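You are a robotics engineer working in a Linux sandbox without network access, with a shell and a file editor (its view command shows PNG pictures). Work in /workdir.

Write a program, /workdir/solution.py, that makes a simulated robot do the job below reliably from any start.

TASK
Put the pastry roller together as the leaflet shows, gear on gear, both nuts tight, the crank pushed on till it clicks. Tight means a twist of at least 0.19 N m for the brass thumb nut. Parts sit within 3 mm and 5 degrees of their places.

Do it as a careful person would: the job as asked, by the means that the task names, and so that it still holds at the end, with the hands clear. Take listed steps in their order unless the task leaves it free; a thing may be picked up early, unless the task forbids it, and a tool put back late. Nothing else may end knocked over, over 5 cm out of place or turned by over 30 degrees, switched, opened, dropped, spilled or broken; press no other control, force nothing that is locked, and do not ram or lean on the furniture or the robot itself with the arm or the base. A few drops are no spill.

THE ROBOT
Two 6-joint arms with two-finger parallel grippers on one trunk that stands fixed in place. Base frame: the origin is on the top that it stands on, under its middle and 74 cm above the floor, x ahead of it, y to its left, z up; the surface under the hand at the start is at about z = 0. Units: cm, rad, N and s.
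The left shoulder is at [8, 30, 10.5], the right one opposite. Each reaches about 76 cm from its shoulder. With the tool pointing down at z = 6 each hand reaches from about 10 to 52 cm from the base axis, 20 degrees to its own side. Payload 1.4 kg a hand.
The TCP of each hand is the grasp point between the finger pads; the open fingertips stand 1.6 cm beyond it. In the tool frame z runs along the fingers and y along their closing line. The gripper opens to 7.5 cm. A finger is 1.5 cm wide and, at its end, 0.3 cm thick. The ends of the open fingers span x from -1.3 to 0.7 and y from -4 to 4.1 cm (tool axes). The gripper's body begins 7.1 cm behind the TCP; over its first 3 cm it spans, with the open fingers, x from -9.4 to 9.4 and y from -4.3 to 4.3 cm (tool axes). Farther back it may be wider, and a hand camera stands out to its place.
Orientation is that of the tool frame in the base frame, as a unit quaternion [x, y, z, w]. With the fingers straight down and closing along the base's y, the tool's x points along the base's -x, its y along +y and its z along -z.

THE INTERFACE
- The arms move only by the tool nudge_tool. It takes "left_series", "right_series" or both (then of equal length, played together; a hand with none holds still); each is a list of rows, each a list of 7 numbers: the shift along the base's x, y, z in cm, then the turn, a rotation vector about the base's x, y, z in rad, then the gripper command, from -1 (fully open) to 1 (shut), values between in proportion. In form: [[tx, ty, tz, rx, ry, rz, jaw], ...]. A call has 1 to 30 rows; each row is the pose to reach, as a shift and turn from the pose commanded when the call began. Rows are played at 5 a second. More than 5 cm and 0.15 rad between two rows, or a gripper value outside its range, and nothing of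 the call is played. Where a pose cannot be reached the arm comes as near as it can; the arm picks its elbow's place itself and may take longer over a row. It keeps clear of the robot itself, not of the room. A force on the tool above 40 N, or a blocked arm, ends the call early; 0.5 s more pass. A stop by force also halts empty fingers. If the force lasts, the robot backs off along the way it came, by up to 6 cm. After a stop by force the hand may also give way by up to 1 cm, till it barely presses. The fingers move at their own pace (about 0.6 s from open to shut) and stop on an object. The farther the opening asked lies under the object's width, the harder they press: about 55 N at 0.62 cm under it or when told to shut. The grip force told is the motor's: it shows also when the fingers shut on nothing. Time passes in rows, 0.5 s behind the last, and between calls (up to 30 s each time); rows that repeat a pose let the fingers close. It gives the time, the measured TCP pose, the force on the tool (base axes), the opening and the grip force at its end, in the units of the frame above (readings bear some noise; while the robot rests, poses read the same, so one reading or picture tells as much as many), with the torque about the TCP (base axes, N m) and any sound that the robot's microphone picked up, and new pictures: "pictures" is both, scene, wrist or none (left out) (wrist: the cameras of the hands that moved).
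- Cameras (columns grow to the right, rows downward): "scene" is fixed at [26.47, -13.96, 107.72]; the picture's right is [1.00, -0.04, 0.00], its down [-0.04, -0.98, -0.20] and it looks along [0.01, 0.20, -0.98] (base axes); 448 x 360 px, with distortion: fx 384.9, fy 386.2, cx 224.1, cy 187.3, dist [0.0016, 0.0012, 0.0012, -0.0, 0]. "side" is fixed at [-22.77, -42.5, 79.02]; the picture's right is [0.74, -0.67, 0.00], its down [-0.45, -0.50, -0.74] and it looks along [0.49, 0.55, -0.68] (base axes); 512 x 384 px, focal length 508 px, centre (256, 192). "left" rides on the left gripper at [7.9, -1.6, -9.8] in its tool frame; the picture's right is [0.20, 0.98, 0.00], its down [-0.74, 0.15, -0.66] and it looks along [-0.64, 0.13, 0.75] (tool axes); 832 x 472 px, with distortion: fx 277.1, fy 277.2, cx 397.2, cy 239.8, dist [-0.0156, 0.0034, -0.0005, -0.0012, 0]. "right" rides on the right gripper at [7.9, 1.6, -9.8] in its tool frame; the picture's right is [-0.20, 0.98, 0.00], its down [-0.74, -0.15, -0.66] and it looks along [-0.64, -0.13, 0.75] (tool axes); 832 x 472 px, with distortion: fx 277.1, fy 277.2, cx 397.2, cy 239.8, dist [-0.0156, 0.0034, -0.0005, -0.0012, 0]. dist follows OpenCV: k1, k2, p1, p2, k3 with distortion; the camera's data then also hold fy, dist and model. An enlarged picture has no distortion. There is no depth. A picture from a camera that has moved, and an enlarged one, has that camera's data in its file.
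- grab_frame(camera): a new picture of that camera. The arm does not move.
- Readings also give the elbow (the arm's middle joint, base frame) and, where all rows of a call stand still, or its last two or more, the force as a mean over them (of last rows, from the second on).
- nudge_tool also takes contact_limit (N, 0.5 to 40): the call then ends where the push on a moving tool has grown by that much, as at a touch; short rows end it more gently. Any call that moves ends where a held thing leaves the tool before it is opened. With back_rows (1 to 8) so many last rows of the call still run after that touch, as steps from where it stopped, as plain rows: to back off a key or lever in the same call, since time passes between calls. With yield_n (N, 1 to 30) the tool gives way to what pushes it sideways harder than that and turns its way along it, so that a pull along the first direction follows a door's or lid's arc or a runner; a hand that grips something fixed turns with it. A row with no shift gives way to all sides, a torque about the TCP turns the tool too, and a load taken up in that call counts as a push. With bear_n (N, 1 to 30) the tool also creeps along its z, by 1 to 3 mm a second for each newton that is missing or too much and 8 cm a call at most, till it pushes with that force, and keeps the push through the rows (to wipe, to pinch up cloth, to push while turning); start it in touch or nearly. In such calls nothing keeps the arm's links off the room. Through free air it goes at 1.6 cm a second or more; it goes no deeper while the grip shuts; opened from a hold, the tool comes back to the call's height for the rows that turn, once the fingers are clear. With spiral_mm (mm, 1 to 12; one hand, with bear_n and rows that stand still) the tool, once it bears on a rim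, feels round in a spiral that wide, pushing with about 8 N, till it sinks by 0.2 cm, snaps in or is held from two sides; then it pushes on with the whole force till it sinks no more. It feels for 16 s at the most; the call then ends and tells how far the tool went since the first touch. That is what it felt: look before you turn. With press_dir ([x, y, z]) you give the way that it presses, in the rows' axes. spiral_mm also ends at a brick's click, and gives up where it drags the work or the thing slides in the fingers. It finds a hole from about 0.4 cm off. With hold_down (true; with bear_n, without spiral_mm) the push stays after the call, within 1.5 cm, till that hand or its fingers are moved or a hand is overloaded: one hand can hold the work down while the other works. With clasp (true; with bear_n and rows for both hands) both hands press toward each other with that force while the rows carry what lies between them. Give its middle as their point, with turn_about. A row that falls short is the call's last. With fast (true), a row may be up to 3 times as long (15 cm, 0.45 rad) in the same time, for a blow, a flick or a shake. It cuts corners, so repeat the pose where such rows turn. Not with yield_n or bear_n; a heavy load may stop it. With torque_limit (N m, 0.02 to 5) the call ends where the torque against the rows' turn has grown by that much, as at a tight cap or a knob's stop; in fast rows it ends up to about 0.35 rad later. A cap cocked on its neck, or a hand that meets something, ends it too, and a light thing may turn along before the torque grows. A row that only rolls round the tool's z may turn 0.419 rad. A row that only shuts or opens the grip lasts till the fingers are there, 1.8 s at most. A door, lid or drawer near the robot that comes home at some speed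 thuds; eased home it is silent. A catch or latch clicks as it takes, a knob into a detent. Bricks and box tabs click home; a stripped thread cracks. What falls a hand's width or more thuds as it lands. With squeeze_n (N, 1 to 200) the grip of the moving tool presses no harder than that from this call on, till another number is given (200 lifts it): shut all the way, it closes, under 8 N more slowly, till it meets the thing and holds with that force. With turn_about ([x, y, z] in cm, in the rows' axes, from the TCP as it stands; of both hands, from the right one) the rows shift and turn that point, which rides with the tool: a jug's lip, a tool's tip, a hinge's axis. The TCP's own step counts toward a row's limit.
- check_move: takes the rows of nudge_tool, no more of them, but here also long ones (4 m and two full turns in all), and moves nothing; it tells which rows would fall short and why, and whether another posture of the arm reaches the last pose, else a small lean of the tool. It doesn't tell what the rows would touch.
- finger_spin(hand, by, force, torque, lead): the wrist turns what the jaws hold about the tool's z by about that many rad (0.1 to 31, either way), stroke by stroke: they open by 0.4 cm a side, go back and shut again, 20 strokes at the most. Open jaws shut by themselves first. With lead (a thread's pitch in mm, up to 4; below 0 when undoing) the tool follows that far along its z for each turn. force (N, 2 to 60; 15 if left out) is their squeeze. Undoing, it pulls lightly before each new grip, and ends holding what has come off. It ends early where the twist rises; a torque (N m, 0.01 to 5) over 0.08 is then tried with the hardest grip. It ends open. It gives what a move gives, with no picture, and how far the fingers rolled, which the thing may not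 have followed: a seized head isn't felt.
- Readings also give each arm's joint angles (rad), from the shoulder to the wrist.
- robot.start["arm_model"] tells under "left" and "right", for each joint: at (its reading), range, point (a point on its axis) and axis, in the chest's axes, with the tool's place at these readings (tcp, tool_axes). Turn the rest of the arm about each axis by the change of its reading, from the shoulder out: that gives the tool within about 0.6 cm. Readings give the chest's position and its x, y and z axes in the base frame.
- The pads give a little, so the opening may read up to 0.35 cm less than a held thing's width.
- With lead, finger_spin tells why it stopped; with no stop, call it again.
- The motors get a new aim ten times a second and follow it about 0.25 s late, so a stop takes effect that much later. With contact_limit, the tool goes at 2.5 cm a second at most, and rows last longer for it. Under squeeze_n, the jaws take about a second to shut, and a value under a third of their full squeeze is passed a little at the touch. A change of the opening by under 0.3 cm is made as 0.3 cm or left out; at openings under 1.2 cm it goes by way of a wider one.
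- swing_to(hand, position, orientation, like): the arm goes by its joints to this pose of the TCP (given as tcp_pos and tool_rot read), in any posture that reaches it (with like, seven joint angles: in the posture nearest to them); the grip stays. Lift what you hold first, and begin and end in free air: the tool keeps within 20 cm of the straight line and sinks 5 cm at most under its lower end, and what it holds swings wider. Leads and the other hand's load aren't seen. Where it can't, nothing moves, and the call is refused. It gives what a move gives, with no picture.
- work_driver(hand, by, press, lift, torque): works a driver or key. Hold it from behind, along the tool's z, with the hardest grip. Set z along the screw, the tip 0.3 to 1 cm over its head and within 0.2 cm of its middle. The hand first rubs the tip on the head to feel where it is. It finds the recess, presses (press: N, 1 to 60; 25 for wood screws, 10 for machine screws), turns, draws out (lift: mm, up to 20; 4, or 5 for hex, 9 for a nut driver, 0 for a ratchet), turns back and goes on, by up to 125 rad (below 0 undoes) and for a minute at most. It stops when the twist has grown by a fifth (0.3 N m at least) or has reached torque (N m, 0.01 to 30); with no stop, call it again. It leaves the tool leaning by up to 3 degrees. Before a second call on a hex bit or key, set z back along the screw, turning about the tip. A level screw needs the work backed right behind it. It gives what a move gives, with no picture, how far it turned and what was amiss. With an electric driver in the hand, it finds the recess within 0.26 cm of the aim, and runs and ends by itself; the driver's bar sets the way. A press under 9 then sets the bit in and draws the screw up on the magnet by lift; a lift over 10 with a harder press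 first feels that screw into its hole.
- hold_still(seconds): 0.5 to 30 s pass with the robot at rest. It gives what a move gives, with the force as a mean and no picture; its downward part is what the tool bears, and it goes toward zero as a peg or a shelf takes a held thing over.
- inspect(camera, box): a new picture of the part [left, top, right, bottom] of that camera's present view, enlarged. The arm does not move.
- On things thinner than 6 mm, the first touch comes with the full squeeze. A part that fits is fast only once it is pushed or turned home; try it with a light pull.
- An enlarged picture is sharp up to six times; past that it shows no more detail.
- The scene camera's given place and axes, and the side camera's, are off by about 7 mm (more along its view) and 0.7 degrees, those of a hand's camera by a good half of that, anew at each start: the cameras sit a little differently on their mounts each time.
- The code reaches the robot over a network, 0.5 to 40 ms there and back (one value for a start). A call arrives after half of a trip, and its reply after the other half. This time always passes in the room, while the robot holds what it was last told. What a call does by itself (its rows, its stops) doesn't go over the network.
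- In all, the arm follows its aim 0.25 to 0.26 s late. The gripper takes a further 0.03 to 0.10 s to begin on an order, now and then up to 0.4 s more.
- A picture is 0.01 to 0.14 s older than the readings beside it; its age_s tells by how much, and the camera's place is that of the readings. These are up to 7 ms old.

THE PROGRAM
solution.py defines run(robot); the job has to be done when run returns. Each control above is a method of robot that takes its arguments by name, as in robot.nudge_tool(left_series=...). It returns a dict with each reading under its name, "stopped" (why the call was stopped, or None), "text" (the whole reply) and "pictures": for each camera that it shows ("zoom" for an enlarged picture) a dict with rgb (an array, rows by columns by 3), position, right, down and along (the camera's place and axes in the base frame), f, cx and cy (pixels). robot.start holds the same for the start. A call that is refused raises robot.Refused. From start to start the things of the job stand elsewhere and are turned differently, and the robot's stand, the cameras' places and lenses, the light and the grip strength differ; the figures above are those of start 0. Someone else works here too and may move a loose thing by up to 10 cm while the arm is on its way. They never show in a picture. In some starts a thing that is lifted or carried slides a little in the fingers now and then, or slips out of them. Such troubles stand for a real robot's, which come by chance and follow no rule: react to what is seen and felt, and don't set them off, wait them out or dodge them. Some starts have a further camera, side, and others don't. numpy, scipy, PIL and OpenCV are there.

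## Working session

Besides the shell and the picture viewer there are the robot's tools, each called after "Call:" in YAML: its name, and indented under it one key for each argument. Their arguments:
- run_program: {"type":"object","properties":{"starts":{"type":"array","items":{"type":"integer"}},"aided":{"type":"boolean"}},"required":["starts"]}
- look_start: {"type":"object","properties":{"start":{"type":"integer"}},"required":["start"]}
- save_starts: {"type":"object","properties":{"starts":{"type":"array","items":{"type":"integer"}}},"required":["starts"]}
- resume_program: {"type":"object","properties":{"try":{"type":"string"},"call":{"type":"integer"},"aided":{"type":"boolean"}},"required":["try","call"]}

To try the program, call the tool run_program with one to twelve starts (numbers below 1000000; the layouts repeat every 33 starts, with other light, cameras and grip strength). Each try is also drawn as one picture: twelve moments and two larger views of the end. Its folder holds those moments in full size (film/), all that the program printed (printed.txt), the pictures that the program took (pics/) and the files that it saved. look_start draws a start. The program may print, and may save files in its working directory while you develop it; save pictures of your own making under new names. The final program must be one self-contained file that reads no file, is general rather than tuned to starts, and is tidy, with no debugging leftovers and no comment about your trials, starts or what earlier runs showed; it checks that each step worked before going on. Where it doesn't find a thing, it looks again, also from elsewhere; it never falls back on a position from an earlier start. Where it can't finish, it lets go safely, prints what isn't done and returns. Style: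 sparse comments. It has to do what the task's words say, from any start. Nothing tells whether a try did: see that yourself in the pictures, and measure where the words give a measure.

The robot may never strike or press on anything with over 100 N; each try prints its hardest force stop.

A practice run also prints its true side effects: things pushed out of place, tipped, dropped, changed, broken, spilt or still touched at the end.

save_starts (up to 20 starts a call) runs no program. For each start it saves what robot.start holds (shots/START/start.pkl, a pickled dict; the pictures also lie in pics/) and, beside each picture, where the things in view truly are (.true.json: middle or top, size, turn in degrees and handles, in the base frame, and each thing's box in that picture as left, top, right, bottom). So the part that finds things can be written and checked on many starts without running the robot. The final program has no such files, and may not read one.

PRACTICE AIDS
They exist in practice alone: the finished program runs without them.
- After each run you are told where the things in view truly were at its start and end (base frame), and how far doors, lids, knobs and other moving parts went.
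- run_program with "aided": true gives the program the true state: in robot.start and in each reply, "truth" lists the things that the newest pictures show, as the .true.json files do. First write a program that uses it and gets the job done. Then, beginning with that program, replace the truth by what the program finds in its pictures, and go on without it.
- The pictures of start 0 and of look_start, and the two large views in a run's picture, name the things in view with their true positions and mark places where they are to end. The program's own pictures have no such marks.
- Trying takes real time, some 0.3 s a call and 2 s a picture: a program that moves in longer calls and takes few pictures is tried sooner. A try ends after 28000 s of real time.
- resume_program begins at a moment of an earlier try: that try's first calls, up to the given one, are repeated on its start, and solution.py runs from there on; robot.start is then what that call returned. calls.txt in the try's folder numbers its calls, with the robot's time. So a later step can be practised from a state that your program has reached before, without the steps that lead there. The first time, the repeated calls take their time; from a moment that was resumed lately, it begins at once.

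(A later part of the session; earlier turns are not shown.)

```bash
cd /workdir && cat src/6_cell.py
```

```text
# ---------------------------------------------------------------- the cell

TABLE = (12, 52), (-70, 66)
TRAYS = {'narrow tray': [name for name in ('pressure block', 'cap', 'spacer', 'bearing', 'nut') for _ in range(2)],
         'wide tray': ['short roller', 'short roller', 'crank', 'feed table']}


def on_table(region):
    return np.clip(region, *np.array(TABLE).T[..., None])


def levelled(T, z=FEET):
    return flat(*T[:2, 3], heading(T), z)


def askew(T):
    return norm(T[2, :2]) > 2 * DEG


class Cell:
    """The arms and what is known of the things on the table."""

    def __init__(self, robot):
        self.robot = robot
        self.arms = [Arm(self, 'left'), Arm(self, 'right')]
        self.frame, self.trays, self.parts, self.fixtures = None, [], [], []
        self.mounted, self.assembly, self.pegs, self.sounds = [], FRAME, [], ''
        self.caution = 1.0  # scales the margins of a grip; less once no good grip was found

    @property
    def spare(self):
        """How much wider than a loose part the fingers open."""
        return 0.7 + 0.8 * self.caution

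    def call(self, name, **arguments):
        try:
            reply = getattr(self.robot, name)(**arguments)
        except self.robot.Refused as refusal:
            raise Failed(f'the robot refused: {refusal}') from refusal
        self.sounds += str(reply.get('heard', ''))
        if 'left_tcp_pos' in reply:
            for arm in self.arms:
                arm.take(reply)
        return reply

    def other(self, arm):
        return self.arms[arm is self.arms[0]]

    def things(self, ignore=()):
        """The model and pose of all that stands on the table."""
        ignore = [None, *ignore] + [arm.held for arm in self.arms] + [part for part in self.parts if part.lost]
        return [(model, np.eye(4)) for model in self.fixtures] + [
            (thing.model, thing.pose) for thing in [self.frame] + self.trays + self.parts if thing not in ignore]

    def floor(self, spots):
        """The height of what lies under spots: the table, a tray or the frame's base."""
        tops = [(tray, TRAY_FLOOR) for tray in self.trays] + [(self.frame, FEET + 1.2)]
        return np.max([thing.covers(spots, 0) * top for thing, top in tops], 0)

    # Calibration: joint offsets, the arms' stands and the cameras' mounts, from the fingers and the frame

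    def sight_fingers(self, arm):
        tips = np.array([(0, side * y, z) for side in (-1, 1) for y, z in ((4, 1.6), (5, -3))])
        picture, model = arm.look(apply(arm.tool, tips), 1.2), fingers_model(round(arm.opening, 1))
        picture.camera, picture.hand = arm.given_mount, []
        spread = spread_of(0.4, 0.4 * DEG, arm.mount[:3, 3])
        T = capture([picture], model, np.eye(4), spread, 0.3)
        T, told, found = fit([picture], model, T, spread, 0.15, np.eye(4))
        if found > 0.5:
            arm.finger_sighting = inv(arm.given_mount) @ T, weight_of(told, 0.04, 0.3 * DEG)
            arm.width = 0.0

    def sight_frame(self, picture):
        """Looks for the frame in one picture whose camera may be some degrees off."""
        picture.arm.update(picture)
        known = picture.arm.sightings
        region = np.add.outer(self.frame.pose[:2, 3], (-6, 6)) if known else TABLE
        results = [(0, None, None)]
        for T in ([self.frame.pose] if known else []) + search([picture], KINDS['frame'], region, 4, lambda _: FEET):
            spread = spread_of(0.4, 2.5 * DEG, (inv(T) @ picture.camera)[:3, 3]) + spread_of(0.5, 1.5 * DEG)
            T = capture([picture], FRAME, T, spread, 0.7, 400)
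            for reach in (0.7, 0.3):
                T, told, found = fit([picture], FRAME, T, 16 * spread, reach)
            results.append((found * min(1, evidence(picture, FRAME, T[None], 0.2)[2, 0] / 0.6), T, told))
            if known and results[-1][0] > 0.5:
                break
        picture.cache.clear()
        found, T, told = max(results, key=lambda result: result[0])
        if found > 0.45:
            picture.arm.sightings.append((picture.q, inv(picture.camera) @ T, weight_of(told, 0.04, 0.12 * DEG)))
            self.frame = self.frame or Thing(KINDS['frame'], T)
            self.calibrate()

    def calibrate(self):
        def misses(x):
            rows = []
            for arm, errors in zip(self.arms, x[:36].reshape(2, 18)):
                arm.calibrate(errors)
                rows.append((errors - ERROR_MEANS) / ERROR_SIZES)
                rows.append((arm.pose_at(inverse(np.eye(4), HOME)) - arm.base @ HOME)[:3, 3] / 0.12)
                if arm.finger_sighting:
                    rows.append(arm.finger_sighting[1] @ twist(inv(arm.mount @ arm.finger_sighting[0])))
                if arm.sightings:
                    q, seen, weights = map(np.array, zip(*arm.sightings))
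                    off = twist(inv(arm.pose_at(q) @ arm.mount @ seen) @ flat(*x[36:], FEET))
                    rows.append(np.einsum('nij,nj->ni', weights, off).ravel())
            return np.concatenate(rows)

        x = np.r_[self.arms[0].errors, self.arms[1].errors, self.frame.pose[:2, 3], heading(self.frame.pose)]
        for loss in ('soft_l1', 'cauchy'):
            x = least_squares(misses, x, loss=loss, f_scale=2, x_scale='jac', max_nfev=25).x
        self.frame.pose = flat(*x[36:], FEET)
        misses(x)

    # Survey

    def survey(self):
        self.trays, self.parts, self.fixtures = [], [], [TRUNK, UNSEEN]
        for arm in self.arms:
            arm.line(shift(0, 0, max(2, 22 - arm.tool[2, 3])) @ arm.tool, 2.5)
        for arm in self.arms:
            arm.park()
        pictures = self.look_over(0.2 if self.arms[0].used else 0)
        if not self.frame:
            raise Failed('the frame was not found')
        for arm in self.arms:
            for _ in range(12):
                if len(arm.sightings) < 6 or not arm.finger_sighting:
                    arm.face(thinned(self.frame.points, 30), 24, 38, 0.4)
                    if not arm.finger_sighting:
                        self.sight_fingers(arm)
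                    self.sight_frame(arm.look(self.frame.points if arm.sightings else None, 2))
            arm.park()
            if len(arm.sightings) < 4:
                raise Failed(f'the {arm.side} camera could not make out the frame')
        for picture in pictures:
            picture.arm.update(picture)
        self.find_parts(pictures)
        self.fixtures = [TRUNK, FAR_SIDE]
        self.tell_rollers_apart()

    def look_over(self, variety):
        pictures = []
        for arm in self.arms:
            for y in (48, 26, 6):
                spots = grid((18, 50), (y - 18, y + 19), 6) * [1, arm.sign]
                arm.face(np.c_[spots, np.ones(len(spots))], 34, 48, variety)
                if not arm.finger_sighting:
                    self.sight_fingers(arm)
                    arm.play(arm.goal, settle=True)
                pictures.append(arm.look())
            arm.park()
        for picture in pictures[::-1]:
            self.sight_frame(picture)
        return pictures

    def nearer(self, point):
        return min(self.arms, key=lambda arm: norm(arm.stand[:2, 3] - point[:2]))

    def view(self, region, count, near=30):
        """Pictures of a region of the table from fresh viewpoints."""
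        spots = grid(*region, near / 6)
        points = np.vstack([np.c_[spots, np.full(len(spots), z)] for z in (0, 5)])
        arm, pictures = self.nearer(region.mean(1)), []
        self.other(arm).park()
        for _ in range(count):
            arm.face(points, near, 1.5 * near, 0.08)
            pictures.append(arm.look(points, near / 10))
        return pictures

    def find_tray(self, pictures, name):
        """The tray best borne out by its looks and by the first of its contents; or None."""
        known, telling = [self.frame] + self.trays, KINDS[TRAYS[name][0]]
        trays = locate(pictures, KINDS[name], ((22, 44), TABLE[1]), 5, lambda _: 0, known, blur=0.5)
        if not trays:
            return None
        region = around(np.vstack([tray.points for tray in trays]), 0)
        parts = locate(pictures, telling, region, 4, lambda _: TRAY_FLOOR, known, blur=0.5)
        say('trays', [(t.centre[:2], round(t.score, 2)) for t in trays + parts])
        return likeliest(pictures, [tray for tray in trays if parts and tray.covers(parts[0].centre)] or trays)

    def find_parts(self, overviews):
        for name, contents in TRAYS.items():
            tray = self.find_tray(overviews, name)
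            region = around(tray.points, 0) if tray else np.array(TABLE)
            pictures, wanted = self.view(region, 2), list(contents)
            say('tray', tray and (tray.centre, round(tray.score, 2)))
            if tray:
                spread = lying(tray.pose, 0.7, 2 * DEG, 0.1)
                tray.pose = levelled(fit(pictures, tray.model, tray.pose, spread, 0.7)[0], 0)
                self.trays.append(tray)
            for margin, least in ((0, 1), (1, 0.95), (2, 0.9), (4, LIKELY), (12, LIKELY), (40, LIKELY)):
                region = on_table(region + [-margin, margin])
                if margin:
                    pictures = self.view(region, 2) + (overviews if margin > 10 else [])
                for kind in map(KINDS.get, list(wanted)):
                    part = self.find(kind, pictures, region + [-2, 2], [kind.rests], [self.frame])
                    if part and part.score > least:
                        self.parts.append(part)
                        wanted.remove(kind.name)
                if not wanted:
                    break
            else:
                raise Failed(f'not found: {", ".join(wanted)}')

    def tell_rollers_apart(self):
        rollers, signs = [part for part in self.parts if part.kind.name == 'short roller'], np.zeros(2)
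        ends = around(np.vstack([apply(part.pose, AXLE_END.points) for part in rollers]), 3)
        for _ in range(3):
            for picture, (i, part) in itertools.product(self.view(ends, 2, 20), enumerate(rollers)):
                T = fit([picture], part.model, part.pose, lying(part.pose, 0.3, DEG), 0.4)[0]
                signs[i] += fit([picture], AXLE_END, T, spread_of(0.04, 0.1 * DEG), 0.08)[2]
            say('rollers', signs)
            if np.ptp(signs) > 0.5:
                break
        longer, self.pegs = rollers[signs.argmax()], [(PEGS, part.pose) for part in rollers]
        longer.kind, longer.model = KINDS['long roller'], LONG_ROLLER

    def find(self, kind, pictures, region, groups, taken, **options):
        """The likeliest part of a kind that is not known yet, lying in one of the groups of rests; or None."""
        taken = taken + [part for part in self.parts if not part.lost]
        most = max(3, int(3 + 2 * kind.model.radius) // len(groups))
        things = [thing for rests in groups
                  for thing in locate(pictures, kind, region, most, self.floor, taken, rests, **options)]
        say('found', kind.name, [(t.centre, t.pose[2, :3].round(1), round(float(t.score), 2)) for t in sorted(things, key=lambda t: -t.score)[:1 + 4 * (len(groups) > 1)]])
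        return likeliest(pictures, things)

    def confirm(self, part, pictures):
        """Whether a loose part lies about where it was; if so, its pose is refined."""
        for picture in pictures:
            picture.blockers = self.things([part])
            picture.explain([other for other in self.parts if other is not part and not other.lost])
        spread = lying(part.pose, 0.4, 0.5 / part.model.radius, 0.15, 0.4 * DEG)
        starts = [capture(pictures, part.model, part.pose, spread, blur, 400, 400) for blur in (0.3, 0.12)]
        T, found = best_fit(pictures, part.model, starts, spread, 0.17, part.pose)
        score = merit(pictures, part.model, T[None], 0.25)[0]
        say('confirm', part.kind.name, round(found, 2), round(score, 2), twist(inv(part.pose) @ T))
        for picture in pictures:
            picture.blockers = []
        part.lost = found < 0.22 or found + score < LIKELY
        part.pose = part.pose if part.lost else T
        return not part.lost

    def make_out(self, part, pictures, region):
        """Looks for a lost part in pictures, then from close by to tell how it lies."""
        kind = part.kind
        groups, taken = [kind.rests] + [[T] for T in kind.falls], [self.frame] * (kind.colour == 'green')
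        if thing := self.find(kind, pictures, region, groups, taken):
            part.pose, part.lost, region = thing.pose, False, around(thing.points, 1)
            pictures = self.view(region, 2, 11 + 2 * kind.model.radius ** 0.9)
            part.lost = True
            if thing := self.find(kind, pictures, region, groups, taken, blur=0.2, tilt=3 * DEG):
                part.pose, part.lost = thing.pose, False

    def find_again(self, part):
        """Looks for a lost part round its last place, then farther off; checks its neighbours on the way."""
        last = part.centre[:2]
        tiles = sorted(grid((21, 45), (-55, 56), 22), key=lambda tile: norm(tile - last))
        for centre in [last, last, *tiles]:
            region = on_table(centre[:, None] + [-13, 13])
            pictures = self.view(region, 2)
            for other in self.parts:
                if other.seat is None and not other.lost and norm(other.centre[:2] - centre) < 10:
                    self.confirm(other, pictures)
            self.make_out(part, pictures, region)
            if not part.lost:
                return
        raise Failed(f'the {part.kind.name} was not found again')

    def find_lost(self):
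        """Finds the parts that are lost, and sets the height of loose ones by what they lie on."""
        for part in 6 * self.parts:
            if part.lost:
                self.find_again(part)
        for part in self.parts:
            rise = self.floor(part.centre) - part.points[:, 2].min()
            if part.seat is None and rise > -0.9:
                part.pose = shift(0, 0, rise) @ part.pose

    def place_frame(self, T):
        self.frame.pose = T
        for part in self.mounted:
            part.pose = T @ part.seat

    def join(self, part, seat):
        """Notes where in the frame a part sits; None if it is loose."""
        part.seat, self.assembly = seat, Model(0.2).add(FRAME, np.eye(4))
        self.mounted = [part for part in self.parts if part.seat is not None]
        for part in self.mounted:
            self.assembly.add(part.model, part.seat, part.model is not CAP)
        self.assembly.gathered()
        self.place_frame(self.frame.pose)

    def fit_frame(self, pictures, prior, spread, reach, blockers=()):
        """The frame's pose by all that is mounted, and the share of edges found."""
        for picture in pictures:
            picture.blockers = self.things([self.frame, *self.mounted]) + [(part.model, part.pose) for part in blockers]
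            picture.explain(blockers)
        starts = [self.frame.pose]
        if reach > 0.2:
            starts.append(capture(pictures, self.assembly, prior, spread, reach, 300, 600))
        T, found = best_fit(pictures, self.assembly, starts, spread, reach, prior)
        say('see_frame', [round(found, 2)], twist(inv(self.frame.pose) @ T) * [1, 1, 1, 57, 57, 57])
        return T, found

    def see_frame(self, pictures):
        """Whether the frame stands about where it was; if so, its pose is refined."""
        spread = lying(self.frame.pose, 0.8, 4 * DEG, 0.25, (0.5 if self.mounted else 2) * DEG)
        T, found = self.fit_frame(pictures, self.frame.pose, spread, 0.55)
        if found > 0.3:
            self.place_frame(T if askew(T) else levelled(T))
        return found > 0.3

    def find_frame(self):
        last = self.frame.pose
        for margin in (0, 8, 14):
            region = around(apply(last, FRAME.points), margin)
            pictures = self.view(region, 2 if margin else 1)
            others = locate(pictures, KINDS['frame'], region, 3, lambda _: FEET) if margin else []
            for T in [thing.pose for thing in others] + [last]:
                self.place_frame(T)
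                if self.see_frame(pictures):
                    return
        raise Failed('the frame was not found again')
```

```bash
cd /workdir && cat src/4_vision.py; cat tmp/vv.py; cat tmp/off2.py; grep -n "FETCH crank" runs/039_start193/log.txt | cut -c1-160; grep -n "see_frame" runs/039_start193/log.txt | tail -36 | cut -c1-140
```

```text
# ------------------------------------------------------------------ vision

LIKELY = 0.85  # the least score of a thing that is there
COLOURS = {
    'green': lambda r, g, b: (g - r - 0.12) / 0.12,
    'red': lambda r, g, b: (r - g - 0.3) / 0.15,
    'brass': lambda r, g, b: np.maximum((g - b - 0.26) / 0.15, np.minimum((g - 5.3) / 0.15, 0.7)),
    'wood': lambda r, g, b: (r - b - 0.22) / 0.12,
    'black': lambda r, g, b: (4.65 - np.maximum(r, g)) / 0.25,
    'grey': lambda r, g, b: np.minimum((0.11 + b - (r + g) / 2) / 0.13, (0.22 - np.abs(r - g)) / 0.1) * (g > 4.3),
    'steel': lambda r, g, b: np.minimum((0.24 - np.abs(r - b)) / 0.1, (0.22 - np.abs(r - g)) / 0.1),
}


class Picture:
    """An undistorted picture with its camera. hand and blockers: (model, pose) pairs that hide things."""

    def __init__(self, data, camera=None, hand=(), white=(1, 1, 1)):
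        self.rgb = (data['rgb'] * (np.mean(white) / np.array(white))).astype(np.float32)
        self.f = np.array([data['f'], data.get('fy', data['f'])])
        self.c = np.array([data['cx'], data['cy']])
        if data.get('dist') is not None:
            K = np.array([[self.f[0], 0, self.c[0] - 0.5], [0, self.f[1], self.c[1] - 0.5], Z])
            maps = cv2.initUndistortRectifyMap(K, np.array(data['dist'], float), None, K,
                                               self.rgb.shape[1::-1], cv2.CV_32FC1)
            self.rgb = cv2.remap(self.rgb, *maps, cv2.INTER_CUBIC, borderMode=cv2.BORDER_REPLICATE).clip(0)
        if camera is None:
            u, _, v = np.linalg.svd(np.array([data['right'], data['down'], data['along']]).T)
            camera = pose(u @ v, data['position'])
        self.camera, self.hand, self.blockers, self.explained = camera, list(hand), [], []
        self.size = np.array(self.rgb.shape[1::-1])
        self.cache = {}

    def project(self, points):
        """Pixels of points given in the camera's frame."""
        return self.f * points[..., :2] / np.maximum(points[..., 2:], 1) + self.c

    def inside(self, pixels, border=3):
        return np.all((pixels > border) & (pixels < self.size - border), -1)

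    def scale(self, point):
        """Pixels per cm at a point."""
        return self.f[0] / max(4, apply(inv(self.camera), point[None])[0, 2])

    def layer(self, kind, level):
        """A map of the picture, shrunk by 2 ** level."""
        if (kind, level) not in self.cache:
            if kind == 'rgb':
                size = np.round(self.size / 2 ** level).astype(int)
                image = cv2.GaussianBlur(cv2.resize(self.rgb, size, interpolation=cv2.INTER_AREA), (0, 0), 0.7)
            elif kind == 'edges':
                image = np.log(self.layer('rgb', level) + 25)
                slope = cv2.Sobel(image, -1, 1, 0) / 4 + 1j * cv2.Sobel(image, -1, 0, 1) / 4
                doubled = np.sum(slope ** 2, -1)
                doubled /= np.abs(doubled) + 0.08 ** 2
                image = cv2.GaussianBlur(np.dstack([doubled.real, doubled.imag]).astype(np.float32), (0, 0), 0.9)
            elif kind == 'open':
                image = np.ones(self.layer('rgb', level).shape[:2], np.float32)
                for model, T in self.hand + self.explained:
                    for corners in model.corners[:1 if model is PALM else None]:
                        local = apply(inv(self.camera) @ T, corners)
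                        if local[:, 2].min() > 1:
                            pixels = (self.project(local) / 2 ** level).astype(np.int32)
                            cv2.fillConvexPoly(image, cv2.convexHull(pixels), 0)
                image = cv2.erode(image, np.ones((5, 5) if self.explained else (3, 3)))
            else:
                image = COLOURS[kind](*np.moveaxis(np.log(self.layer('rgb', level) + 10), -1, 0)).clip(0, 1)
            self.cache[kind, level] = image
        return self.cache[kind, level]

    def explain(self, things):
        """Keeps what the picture shows of these things from counting as a sign of others."""
        self.explained, self.cache = [(thing.model, thing.pose) for thing in things], {}

    def sample(self, kind, level, pixels):
        image = self.layer(kind, level)
        at = (pixels * (np.array(image.shape[1::-1]) / self.size) - 0.5).astype(np.float32)
        values = [cv2.remap(image, some[None], None, cv2.INTER_LINEAR, borderMode=cv2.BORDER_REPLICATE)[0]
                  for some in batches(at.reshape(-1, 2), 30000)]
        return np.concatenate(values).reshape(pixels.shape[:-1] + image.shape[2:])

    def hidden(self, points):
        """Whether a blocker stands before points of the base frame."""
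        hidden, eye = np.zeros(len(points), bool), self.camera[:3, 3]
        for model, T in self.hand + self.blockers:
            own = apply(inv(T), np.vstack([eye, points]))
            rays = own[1:] - own[0]
            along = np.clip(rays @ (model.centre - own[0]) / np.sum(rays ** 2, 1), 0, 1)
            near = ~hidden & (norm(own[0] + along[:, None] * rays - model.centre) < model.radius + 0.2)
            if near.any():
                hidden[near] = model.hides(own[0], own[1:][near], model.halo)
        return hidden

    def visible(self, model, T):
        """The edge points of a model that can be seen, with their tangents, in its own frame."""
        eye = (inv(T) @ self.camera)[:3, 3]
        points, seen = outline(model.edges, eye, model.contour)
        local = apply(inv(self.camera) @ T, points)
        seen &= self.inside(self.project(local)) & (local[:, 2] > 2)
        seen[seen] = ~model.hides(eye, points[seen], -0.02 - model.bevel)
        seen[seen] = ~self.hidden(apply(T, points[seen]))
        return points[seen], model.edges[seen, 3:6]

    def normals(self, M, points, tangents):
        """Pixels and picture normals of edge points; M takes them to the camera's frame."""
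        pixels = self.project(apply(M, points))
        along = unit(self.project(apply(M, points + 0.01 * tangents)) - pixels)
        return pixels, np.stack([-along[..., 1], along[..., 0]], -1)

    def nearest_edges(self, pixels, normals, reach):
        """How far along each normal the likeliest edge lies, in pixels, and how clear it is."""
        level = int(np.clip(np.log2(reach / 3.5), 0, 4))
        step = 2.0 ** level
        offsets = np.arange(-np.ceil(reach / step) - 2, np.ceil(reach / step) + 2.1, 0.5) * step
        sideways = np.array([-1.5, 0, 1.5])[:, None] * step * (normals[:, None, ::-1] * [1, -1])
        profile = self.sample('rgb', level, (pixels[:, None] + offsets[:, None] * normals[:, None])[:, :, None]
                              + sideways[:, None]).mean(2)
        slope = norm(profile[:, 4:] - profile[:, :-4])
        contrast = (slope / (profile[:, 2:-2].mean(-1) + 25))[:, 1:-1]
        before, here, after, offsets = slope[:, :-2], slope[:, 1:-1], slope[:, 2:], offsets[3:-3]
        merit = ((here >= before) & (here > after)) * np.sqrt(contrast.clip(0, 0.5)) * np.exp(-(offsets / reach) ** 2)
        best = np.arange(len(pixels)), merit.argmax(1)
        fine = (before - after)[best] / np.minimum((before - 2 * here + after)[best], -1e-6)
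        clear = np.clip((contrast[best] - 0.04) / 0.15, 0, 1) * (merit[best] > 0)
        return offsets[best[1]] + 0.25 * step * fine, clear


def edge_equations(picture, model, T, reach):
    """Linear equations for a step of the pose that brings its edges onto the picture's."""
    points, tangents = picture.visible(model, T)
    if len(points) < 8:
        return None
    M = inv(picture.camera) @ T
    pixels, normals = picture.normals(M, points, tangents)
    local = apply(M, points)
    scale = picture.f[0] / np.median(local[:, 2])
    reach = max(2.0, reach * scale)
    misses, clear = picture.nearest_edges(pixels, normals, reach)
    pull = np.c_[normals, -np.sum(normals * local[:, :2], 1) / local[:, 2]] * picture.f[0] / local[:, 2:] @ M[:3, :3]
    noise = np.hypot(max(0.35, reach / 8), 0.008 * scale)
    return np.c_[pull, np.cross(points, pull)] / noise, misses / noise, clear * min(1, 40 / len(points))


def fit(pictures, model, T, spread, reach, prior=None):
    """Pulls a model onto the edges of pictures. spread is the covariance about the prior pose.

    Returns the pose, what the pictures told of it (an information matrix) and the share of edges found."""
    prior, belief = T if prior is None else prior, np.linalg.inv(spread)
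    finest = 2 / max(p.scale(apply(T, model.centre[None])[0]) for p in pictures)
    told, found = np.zeros((6, 6)), 0.0
    for reach in np.geomspace(max(reach, finest), finest, 3 + int(2.2 * np.log2(max(1, reach / finest)))):
        rows = [e for e in (edge_equations(p, model, T, reach) for p in pictures) if e]
        if not rows:
            return T, told * 0, 0.0
        J, misses, clear = map(np.concatenate, zip(*rows))
        off, step = twist(inv(prior) @ T), np.zeros(6)
        for width in (6, 4, 3, 2, 2, 2):
            weights = clear / (1 + ((misses - J @ step) / width) ** 2) ** 2
            told = J.T * weights @ J
            step = np.linalg.solve(told + belief, J.T * weights @ misses - belief @ off)
        T = T @ untwist(step)
        found = weights.sum() / sum(min(40, len(r[1])) for r in rows)
    return T, told, found


def best_fit(pictures, model, starts, spread, reach, prior):
    """The pose and the share of edges found, from the start that leads to the most."""
    return max((fit(pictures, model, T, spread, reach, prior)[::2] for T in starts), key=lambda result: result[1])


def spread_of(shifts, turns, centre=(0, 0, 0), axes=AXES):
    """Covariance of a pose from standard deviations along and about given axes through a centre."""
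    A = np.kron(np.eye(2), axes)
    A[:3, 3:] = np.cross(centre, axes.T).T
    return A @ np.diag(np.r_[np.ones(3) * shifts, np.ones(3) * turns] ** 2) @ A.T


def weight_of(told, shifts, turns):
    """Scales a pose's error to units of its noise: that of the fit, and some more."""
    return np.linalg.cholesky(inv(inv(told + 0.1 * np.eye(6)) + spread_of(shifts, turns))).T


def evidence(picture, model, poses, blur, samples=160):
    """For each pose: how well edges and colours agree, and the share of the model that is in view."""
    edges, open_edges = (thinned(a, samples) for a in model.probes[0])
    skin, colours, open_skin = (thinned(a, samples // 2) for a in model.probes[1])
    seen = inv(picture.camera) @ poses
    centres = apply(seen, model.centre[None])[:, 0]
    near = picture.inside(picture.project(centres), -model.radius * picture.f[0] / norm(centres)[:, None])
    near, results = np.flatnonzero(near & (centres[:, 2] > 3)), np.zeros((3, len(poses)))
    if not len(near):
        return results
    level = int(np.clip(np.log2(blur * picture.f[0] / np.median(centres[near, 2])), 0, 4))
    for picks in batches(near, 50000 // samples):
        M = seen[picks]
        eyes = inv(M)[:, :3, 3]
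        direction = ((eyes - model.centre) @ DIRECTIONS.T).argmax(1)
        points, facing = outline(edges, eyes, model.contour)
        facing &= open_edges.T[direction]
        pixels, n = picture.normals(M, points, edges[:, 3:6])
        weights = facing * picture.inside(pixels) * picture.sample('open', 1, pixels)
        field = picture.sample('edges', level, pixels)
        agree = field[..., 0] * (n[..., 0] ** 2 - n[..., 1] ** 2) + field[..., 1] * 2 * n[..., 0] * n[..., 1]
        edge = np.sum(agree * weights, 1) / np.maximum(weights.sum(1), 0.6 * facing.sum(1) + 1)
        in_view = weights.sum(1) / (facing.sum(1) + 1e-6)
        pixels = picture.project(apply(M, skin[:, :3]))
        facing = open_skin.T[direction] & (colours != '')
        weights, shade = facing * picture.inside(pixels) * picture.sample('open', 1, pixels), 0
        for colour in set(colours) - {''}:
            shade = shade + np.sum((picture.sample(colour, level, pixels) * weights)[:, colours == colour], 1)
        results[:, picks] = edge, shade / np.maximum(weights.sum(1), 0.6 * facing.sum(1) + 1), in_view
    return results


def merit(pictures, model, poses, blur, samples=160):
    edge, shade, in_view = np.moveaxis([evidence(p, model, poses, blur, samples) for p in pictures], 1, 0)
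    sharpness = np.array([1 / norm(poses[:, :3, 3] - p.camera[:3, 3]) for p in pictures])
    return np.average(edge + 0.4 * shade, 0, (in_view * sharpness) ** 2 + 1e-12)


def capture(pictures, model, T, spread, blur, tries=600, samples=160):
    """Random search about a pose, narrowing on what looks best."""
    random, mean, belief = np.random.default_rng(0), np.zeros(6), np.linalg.inv(spread)
    for share in (1, 0.8, 0.6, 0.45, 0.35):
        steps = mean + random.normal(size=(tries, 6)) @ np.linalg.cholesky(spread).T
        steps[0] = mean
        merits = merit(pictures, model, T @ untwist(steps), blur * share, samples)
        best = steps[np.argsort(0.002 * np.sum(steps @ belief * steps, 1) - merits)[:tries // 25]]
        mean, spread = best[0], np.cov(best.T) * 0.7 + spread * 0.08
    return T @ untwist(mean)


def grid(xs, ys, step):
    return np.array(list(itertools.product(np.arange(*xs, step), np.arange(*ys, step))))


def beside(things, model, poses):
    """Those poses of a model that leave room for the things."""
    free = np.ones(len(poses), bool)
    for thing in things:
        close, points = norm(poses[:, :3, 3] - thing.centre) < thing.model.radius + 2 * model.radius, thing.points
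        for near in batches(np.flatnonzero(close & free), 2000):
            local = apply(inv(poses[near]), thinned(points, 60))
            free[near] = ~np.all((local > model.low + 0.4) & (local < model.high - 0.4), -1).any(1)
    return poses[free]


def search(pictures, kind, region, most, floor, taken=(), rests=None):
    """The likeliest distinct poses of a kind of thing in a region, best first. floor gives the height of spots."""
    spots, poses = grid(*region, kind.step), []
    for thing in taken:
        spots = spots[~thing.covers(spots, 0)]
    spots = np.c_[spots, np.zeros(len(spots)) + floor(spots)]
    for rest in kind.rests if rests is None else rests:
        anchor = apply(rest, np.array([kind.anchor]))[0]
        shade, seen = 0, 0.2
        for picture in pictures:
            local = apply(inv(picture.camera), spots + anchor * Z)
            pixels = picture.project(local)[:, None]
            weight = (picture.inside(pixels) * picture.sample('open', 1, pixels))[:, 0] * (local[:, 2] > 3)
            shade, seen = shade + weight * picture.sample(kind.colour, 0, pixels)[:, 0], seen + weight
        picks = [i for i in np.argsort(-shade / seen)[:2000] if shade[i] > 0.15 * seen[i]]
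        period = kind.period if abs(rest[2, 2]) > 0.9 else 2 * np.pi
        yaws = np.linspace(0, period, int(period * kind.model.radius / kind.step / 1.3) + 1, endpoint=False)
        poses += [shift(spots[picks]) @ turn(Z, yaw) @ shift(-anchor * [1, 1, 0]) @ rest for yaw in yaws if picks]
    poses, best = beside(taken, kind.model, np.vstack(poses)) if poses else [], []
    if not len(poses):
        return best
    for samples, blur, keep in ((60, 0.9, 1500), (160, 0.6, 300)):
        poses = poses[np.argsort(-merit(pictures, kind.model, poses, blur * kind.step, samples))[:keep]]
    for T in poses:
        if len(best) < most and all(kind.apart(T, other) > 2.5 * kind.step for other in best):
            best.append(T)
    return best


def lying(T, shifts, yaw, height=0.25, tilt=0.7 * DEG):
    """The covariance of a thing that lies on a level top."""
    return spread_of((shifts, shifts, height), (tilt, tilt, yaw), axes=T[:3, :3].T)


def locate(pictures, kind, region, most, floor, taken=(), rests=None, blur=0.3, tilt=0.3 * DEG):
    """Things of a kind in a region, each with a score, best first."""
    things = []
    for picture in pictures:
        picture.explain([thing for thing in taken if thing.model.radius < 15])
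    for start in search(pictures, kind, region, most, floor, taken, rests):
        uneven = np.ptp(floor(apply(start, kind.model.points))) / kind.model.radius / 2
        spread = lying(start, kind.step, 1.5 * kind.step / kind.model.radius, 0.15, tilt + min(uneven, 2 * DEG))
        T = capture(pictures, kind.model, start, spread, 2 * blur, 200)
        T, _, found = fit(pictures, kind.model, T, spread, blur)
        score = found + merit(pictures, kind.model, T[None], blur, 300)[0]
        if len(beside(taken, kind.model, T[None])):
            things.append(Thing(kind, T, score - 0.3 * max(0, abs(T[2, 3] - start[2, 3]) - 0.5)))
    for picture in pictures:
        picture.cache.clear()
    return sorted(things, key=lambda thing: -thing.score)


def likeliest(pictures, things):
    """The likely thing that accounts for the most edges in the pictures, or None."""
    def worth(thing):
        model, matches = thing.model, 0
        for picture in pictures:
            T, _, found = fit([picture], model, thing.pose, spread_of(0.15, 1.5 * DEG, model.centre), 0.15)
            matches += found * len(picture.visible(model, T)[0])
        return thing.score + 2 * np.log1p(matches)

    return max((thing for thing in things if thing.score > LIKELY), key=worth, default=None)


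def around(points, margin):
    return np.c_[points.min(0) - margin, points.max(0) + margin][:2]
exec(open('/workdir/tmp/off2.py').read())
ims=[]
for a in sys.argv[2:]:
    r,s,n=a.split(':');p=shot('/workdir/runs/%03d_start%s/shots/%04d.pkl'%(int(r),s,int(n)));s=p.s
    items=[(KINDS[k].model,T) for k,T in s['things']]
    if s['held']: items.append((KINDS[s['held'][0]].model,s['tool']@s['held'][1]))
    k=int(sys.argv[1].split('x')[0])/p.size[0];im=None
    for it in items if 'n' not in sys.argv[1] else []:
        p.blockers=[o for o in items if o is not it];im=draw(p,[it],k,im)
    im=draw(p,[],k,im);cv2.putText(im,a,(3,14),0,.5,(255,0,0));ims.append(im)
sheet(ims,int(sys.argv[1].split('x')[1][0]))
exec(open('/workdir/tmp/lib.py').read())
class Fake: start = pickle.load(open('/workdir/shots/0/start.pkl', 'rb'))
def state(path):
    st = pickle.load(open(path, 'rb'))
    c = Cell(Fake); c.fixtures = [TRUNK, FAR_SIDE]
    def th(d):
        t = Thing(KINDS[d['kind']], d['pose']); t.__dict__.update({k: v for k, v in d.items() if k != 'kind'}); return t
    c.frame, c.trays, c.parts = th(st['frame']), [th(d) for d in st['trays']], [th(d) for d in st['parts']]
    for a, d in zip(c.arms, st['arms']):
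        a.__dict__.update(d); a.calibrate(a.errors); a.held = None if d['held'] is None else c.parts[d['held']]
        a.housing = camera_model(a.given_mount)
    c.join(c.parts[0], c.parts[0].seat); c.pegs = [(PEGS, T) for T in st.get('pegs', [])]
    return c
def shot(path, c=None):
    s = pickle.load(open(path, 'rb')); d = dict(s['data']); d['rgb'] = cv2.imdecode(d['rgb'], -1)
    p = Picture(d, s['camera'], [(fingers_model(round(s['opening'], 1)), s['tool']), (PALM, s['tool'])], s['white']); p.s = s; p.q = s['q']
    if c: p.arm = c.arms[s['side'] == 'right']; p.arm.update(p)
    return p
def laststate(run): return sorted(glob.glob(f'/workdir/runs/{run}/state_*.pkl'), key=lambda f: int(f.split('_')[-1][:-4]))
503:[674 1558s 2407] FETCH crank right [5.04 4.4  0.94] [-0.34  0.   -0.94] [60.  0.  0.] False
546:[715 1676s 2544] FETCH crank right [5.04 4.4  0.94] [-0.34  0.   -0.94] [60.  0.  0.] False
591:[762 1816s 2709] FETCH crank right [5.04 4.4  0.94] [-0.34  0.   -0.94] [60.  0.  0.] False
636:[806 1949s 2866] FETCH crank right [5.04 4.4  0.94] [-0.34  0.   -0.94] [60.  0.  0.] False
680:[849 2075s 3014] FETCH crank right [5.04 4.4  0.94] [-0.34  0.   -0.94] [60.  0.  0.] False
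725:[890 2198s 3156] FETCH crank right [5.04 4.4  0.94] [-0.34  0.   -0.94] [60.  0.  0.] False
768:[930 2311s 3293] FETCH crank right [5.04 4.4  0.94] [-0.34  0.   -0.94] [60.  0.  0.] False
809:[970 2420s 3433] FETCH crank right [5.04 4.4  0.94] [-0.34  0.   -0.94] [60.  0.  0.] False
852:[1010 2528s 3554] FETCH crank right [5.04 4.4  0.94] [-0.34  0.   -0.94] [60.  0.  0.] False
897:[1053 2653s 3692] FETCH crank right [5.04 4.4  0.94] [-0.34  0.   -0.94] [60.  0.  0.] False
366:[470 1196s 1614] see_frame [np.float64(0.48)] [-0.15  0.07  0.09  0.15  0.42 -0.24]
385:[488 1233s 1668] see_frame [np.float64(0.47)] [ 0.21 -0.07 -0.02 -0.05 -0.43  0.18]
389:[490 1238s 1675] see_frame [np.float64(0.48)] [-0.18 -0.02 -0.08 -0.18  0.56 -0.09]
437:[588 1393s 2037] see_frame [np.float64(0.5)] [ 0.09  0.01  0.09  0.24 -0.43  0.04]
448:[598 1416s 2064] see_frame [np.float64(0.54)] [ 0.05  0.15 -0.01  0.16  0.07 -0.12]
452:[600 1420s 2070] see_frame [np.float64(0.48)] [-0.04 -0.12  0.04 -0.26  0.15  0.19]
501:[674 1558s 2406] see_frame [np.float64(0.49)] [-0.02  0.06 -0.05 -0.21 -0.39  0.17]
519:[685 1585s 2440] see_frame [np.float64(0.07)] [ 0.03 -0.06 -0.    0.01 -0.02  0.55]
527:[687 1585s 2443] see_frame [np.float64(0.15)] [-0.53  0.27 -0.02  0.08 -0.07 -1.82]
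532:[695 1609s 2473] see_frame [np.float64(0.43)] [-0.05 -0.08  0.01 -0.21 -0.28 -0.06]
564:[729 1715s 2588] see_frame [np.float64(0.12)] [ 0.   -0.06  0.    0.04  0.01 -1.24]
572:[731 1715s 2591] see_frame [np.float64(0.14)] [ 0.25  0.35  0.02  0.08  0.07 -4.26]
577:[740 1742s 2627] see_frame [np.float64(0.46)] [-0.01 -0.   -0.04 -0.05  0.18 -0.1 ]
609:[775 1852s 2749] see_frame [np.float64(0.16)] [-0.36  0.31  0.08 -0.17  0.32 -1.63]
617:[777 1852s 2752] see_frame [np.float64(0.15)] [-0.43  0.27  0.03  0.02  0.14 -1.48]
622:[786 1878s 2788] see_frame [np.float64(0.46)] [ 0.14 -0.05 -0.12 -0.17 -0.35  0.27]
653:[819 1986s 2906] see_frame [np.float64(0.05)] [-0.02  0.12  0.01 -0.05  0.01 -0.26]
661:[821 1986s 2909] see_frame [np.float64(0.16)] [-0.56  0.43 -0.02  0.03 -0.1  -2.56]
666:[830 2011s 2942] see_frame [np.float64(0.51)] [-0.03  0.05 -0.03 -0.1  -0.22 -0.21]
698:[862 2113s 3054] see_frame [np.float64(0.13)] [ 0.09 -0.4  -0.03  0.2  -0.12  0.33]
706:[864 2113s 3057] see_frame [np.float64(0.16)] [-0.43  0.16 -0.06  0.29 -0.22 -1.09]
711:[872 2137s 3087] see_frame [np.float64(0.54)] [-0.05  0.05 -0.   -0.25 -0.12 -0.05]
741:[901 2228s 3191] see_frame [np.float64(0.15)] [ 0.08 -0.16 -0.06  0.21 -0.23 -1.21]
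749:[903 2228s 3194] see_frame [np.float64(0.16)] [-0.53  0.33  0.03  0.06  0.17 -2.01]
754:[911 2252s 3226] see_frame [np.float64(0.55)] [ 0.02  0.01 -0.03 -0.13 -0.15 -0.08]
784:[941 2339s 3332] see_frame [np.float64(0.15)] [-0.09 -0.33 -0.    0.16  0.01  0.01]
790:[943 2339s 3336] see_frame [np.float64(0.17)] [-0.28 -0.45  0.01  0.15  0.08  0.84]
795:[951 2363s 3370] see_frame [np.float64(0.57)] [-0.03  0.05 -0.03 -0.09 -0.19  0.08]
825:[980 2444s 3461] see_frame [np.float64(0.09)] [ 0.04 -0.05 -0.01  0.04 -0.05  0.35]
833:[982 2444s 3464] see_frame [np.float64(0.15)] [-0.51  0.18  0.07 -0.11  0.35 -1.73]
838:[991 2469s 3494] see_frame [np.float64(0.6)] [ 0.09 -0.06 -0.05  0.03 -0.33  0.11]
870:[1023 2566s 3593] see_frame [np.float64(0.11)] [-0.04 -0.34  0.   -0.06 -0.    1.12]
878:[1025 2566s 3596] see_frame [np.float64(0.18)] [-0.41  0.22 -0.01  0.12 -0.05  0.31]
883:[1034 2590s 3625] see_frame [np.float64(0.51)] [-0.01  0.   -0.08  0.18 -0.04  0.23]
915:[1066 2691s 3729] see_frame [np.float64(0.06)] [ 0.06 -0.23 -0.02 -0.03 -0.09  0.91]
923:[1068 2691s 3732] see_frame [np.float64(0.18)] [-0.5   0.12 -0.06  0.24 -0.27 -1.62]
```

```bash
cd /workdir && ls runs/039_start193/shots | tail -12; ls runs/039_start193/*.pkl; OMP_NUM_THREADS=1 python tmp/vv.py 620x3 39:193:684 39:193:686 39:193:1065 39:193:1067 39:193:1066 39:193:1068
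```

```text
1040.pkl
1046.pkl
1048.pkl
1050.pkl
1053.pkl
1056.pkl
1061.pkl
1065.pkl
1066.pkl
1067.pkl
1068.pkl
1077.pkl
runs/039_start193/state_1026.pkl
runs/039_start193/state_174.pkl
runs/039_start193/state_194.pkl
runs/039_start193/state_229.pkl
runs/039_start193/state_265.pkl
runs/039_start193/state_288.pkl
runs/039_start193/state_311.pkl
runs/039_start193/state_343.pkl
runs/039_start193/state_365.pkl
runs/039_start193/state_402.pkl
runs/039_start193/state_438.pkl
runs/039_start193/state_458.pkl
runs/039_start193/state_478.pkl
runs/039_start193/state_588.pkl
runs/039_start193/state_674.pkl
runs/039_start193/state_688.pkl
runs/039_start193/state_70.pkl
runs/039_start193/state_732.pkl
runs/039_start193/state_778.pkl
runs/039_start193/state_822.pkl
runs/039_start193/state_865.pkl
runs/039_start193/state_904.pkl
runs/039_start193/state_944.pkl
runs/039_start193/state_983.pkl
```

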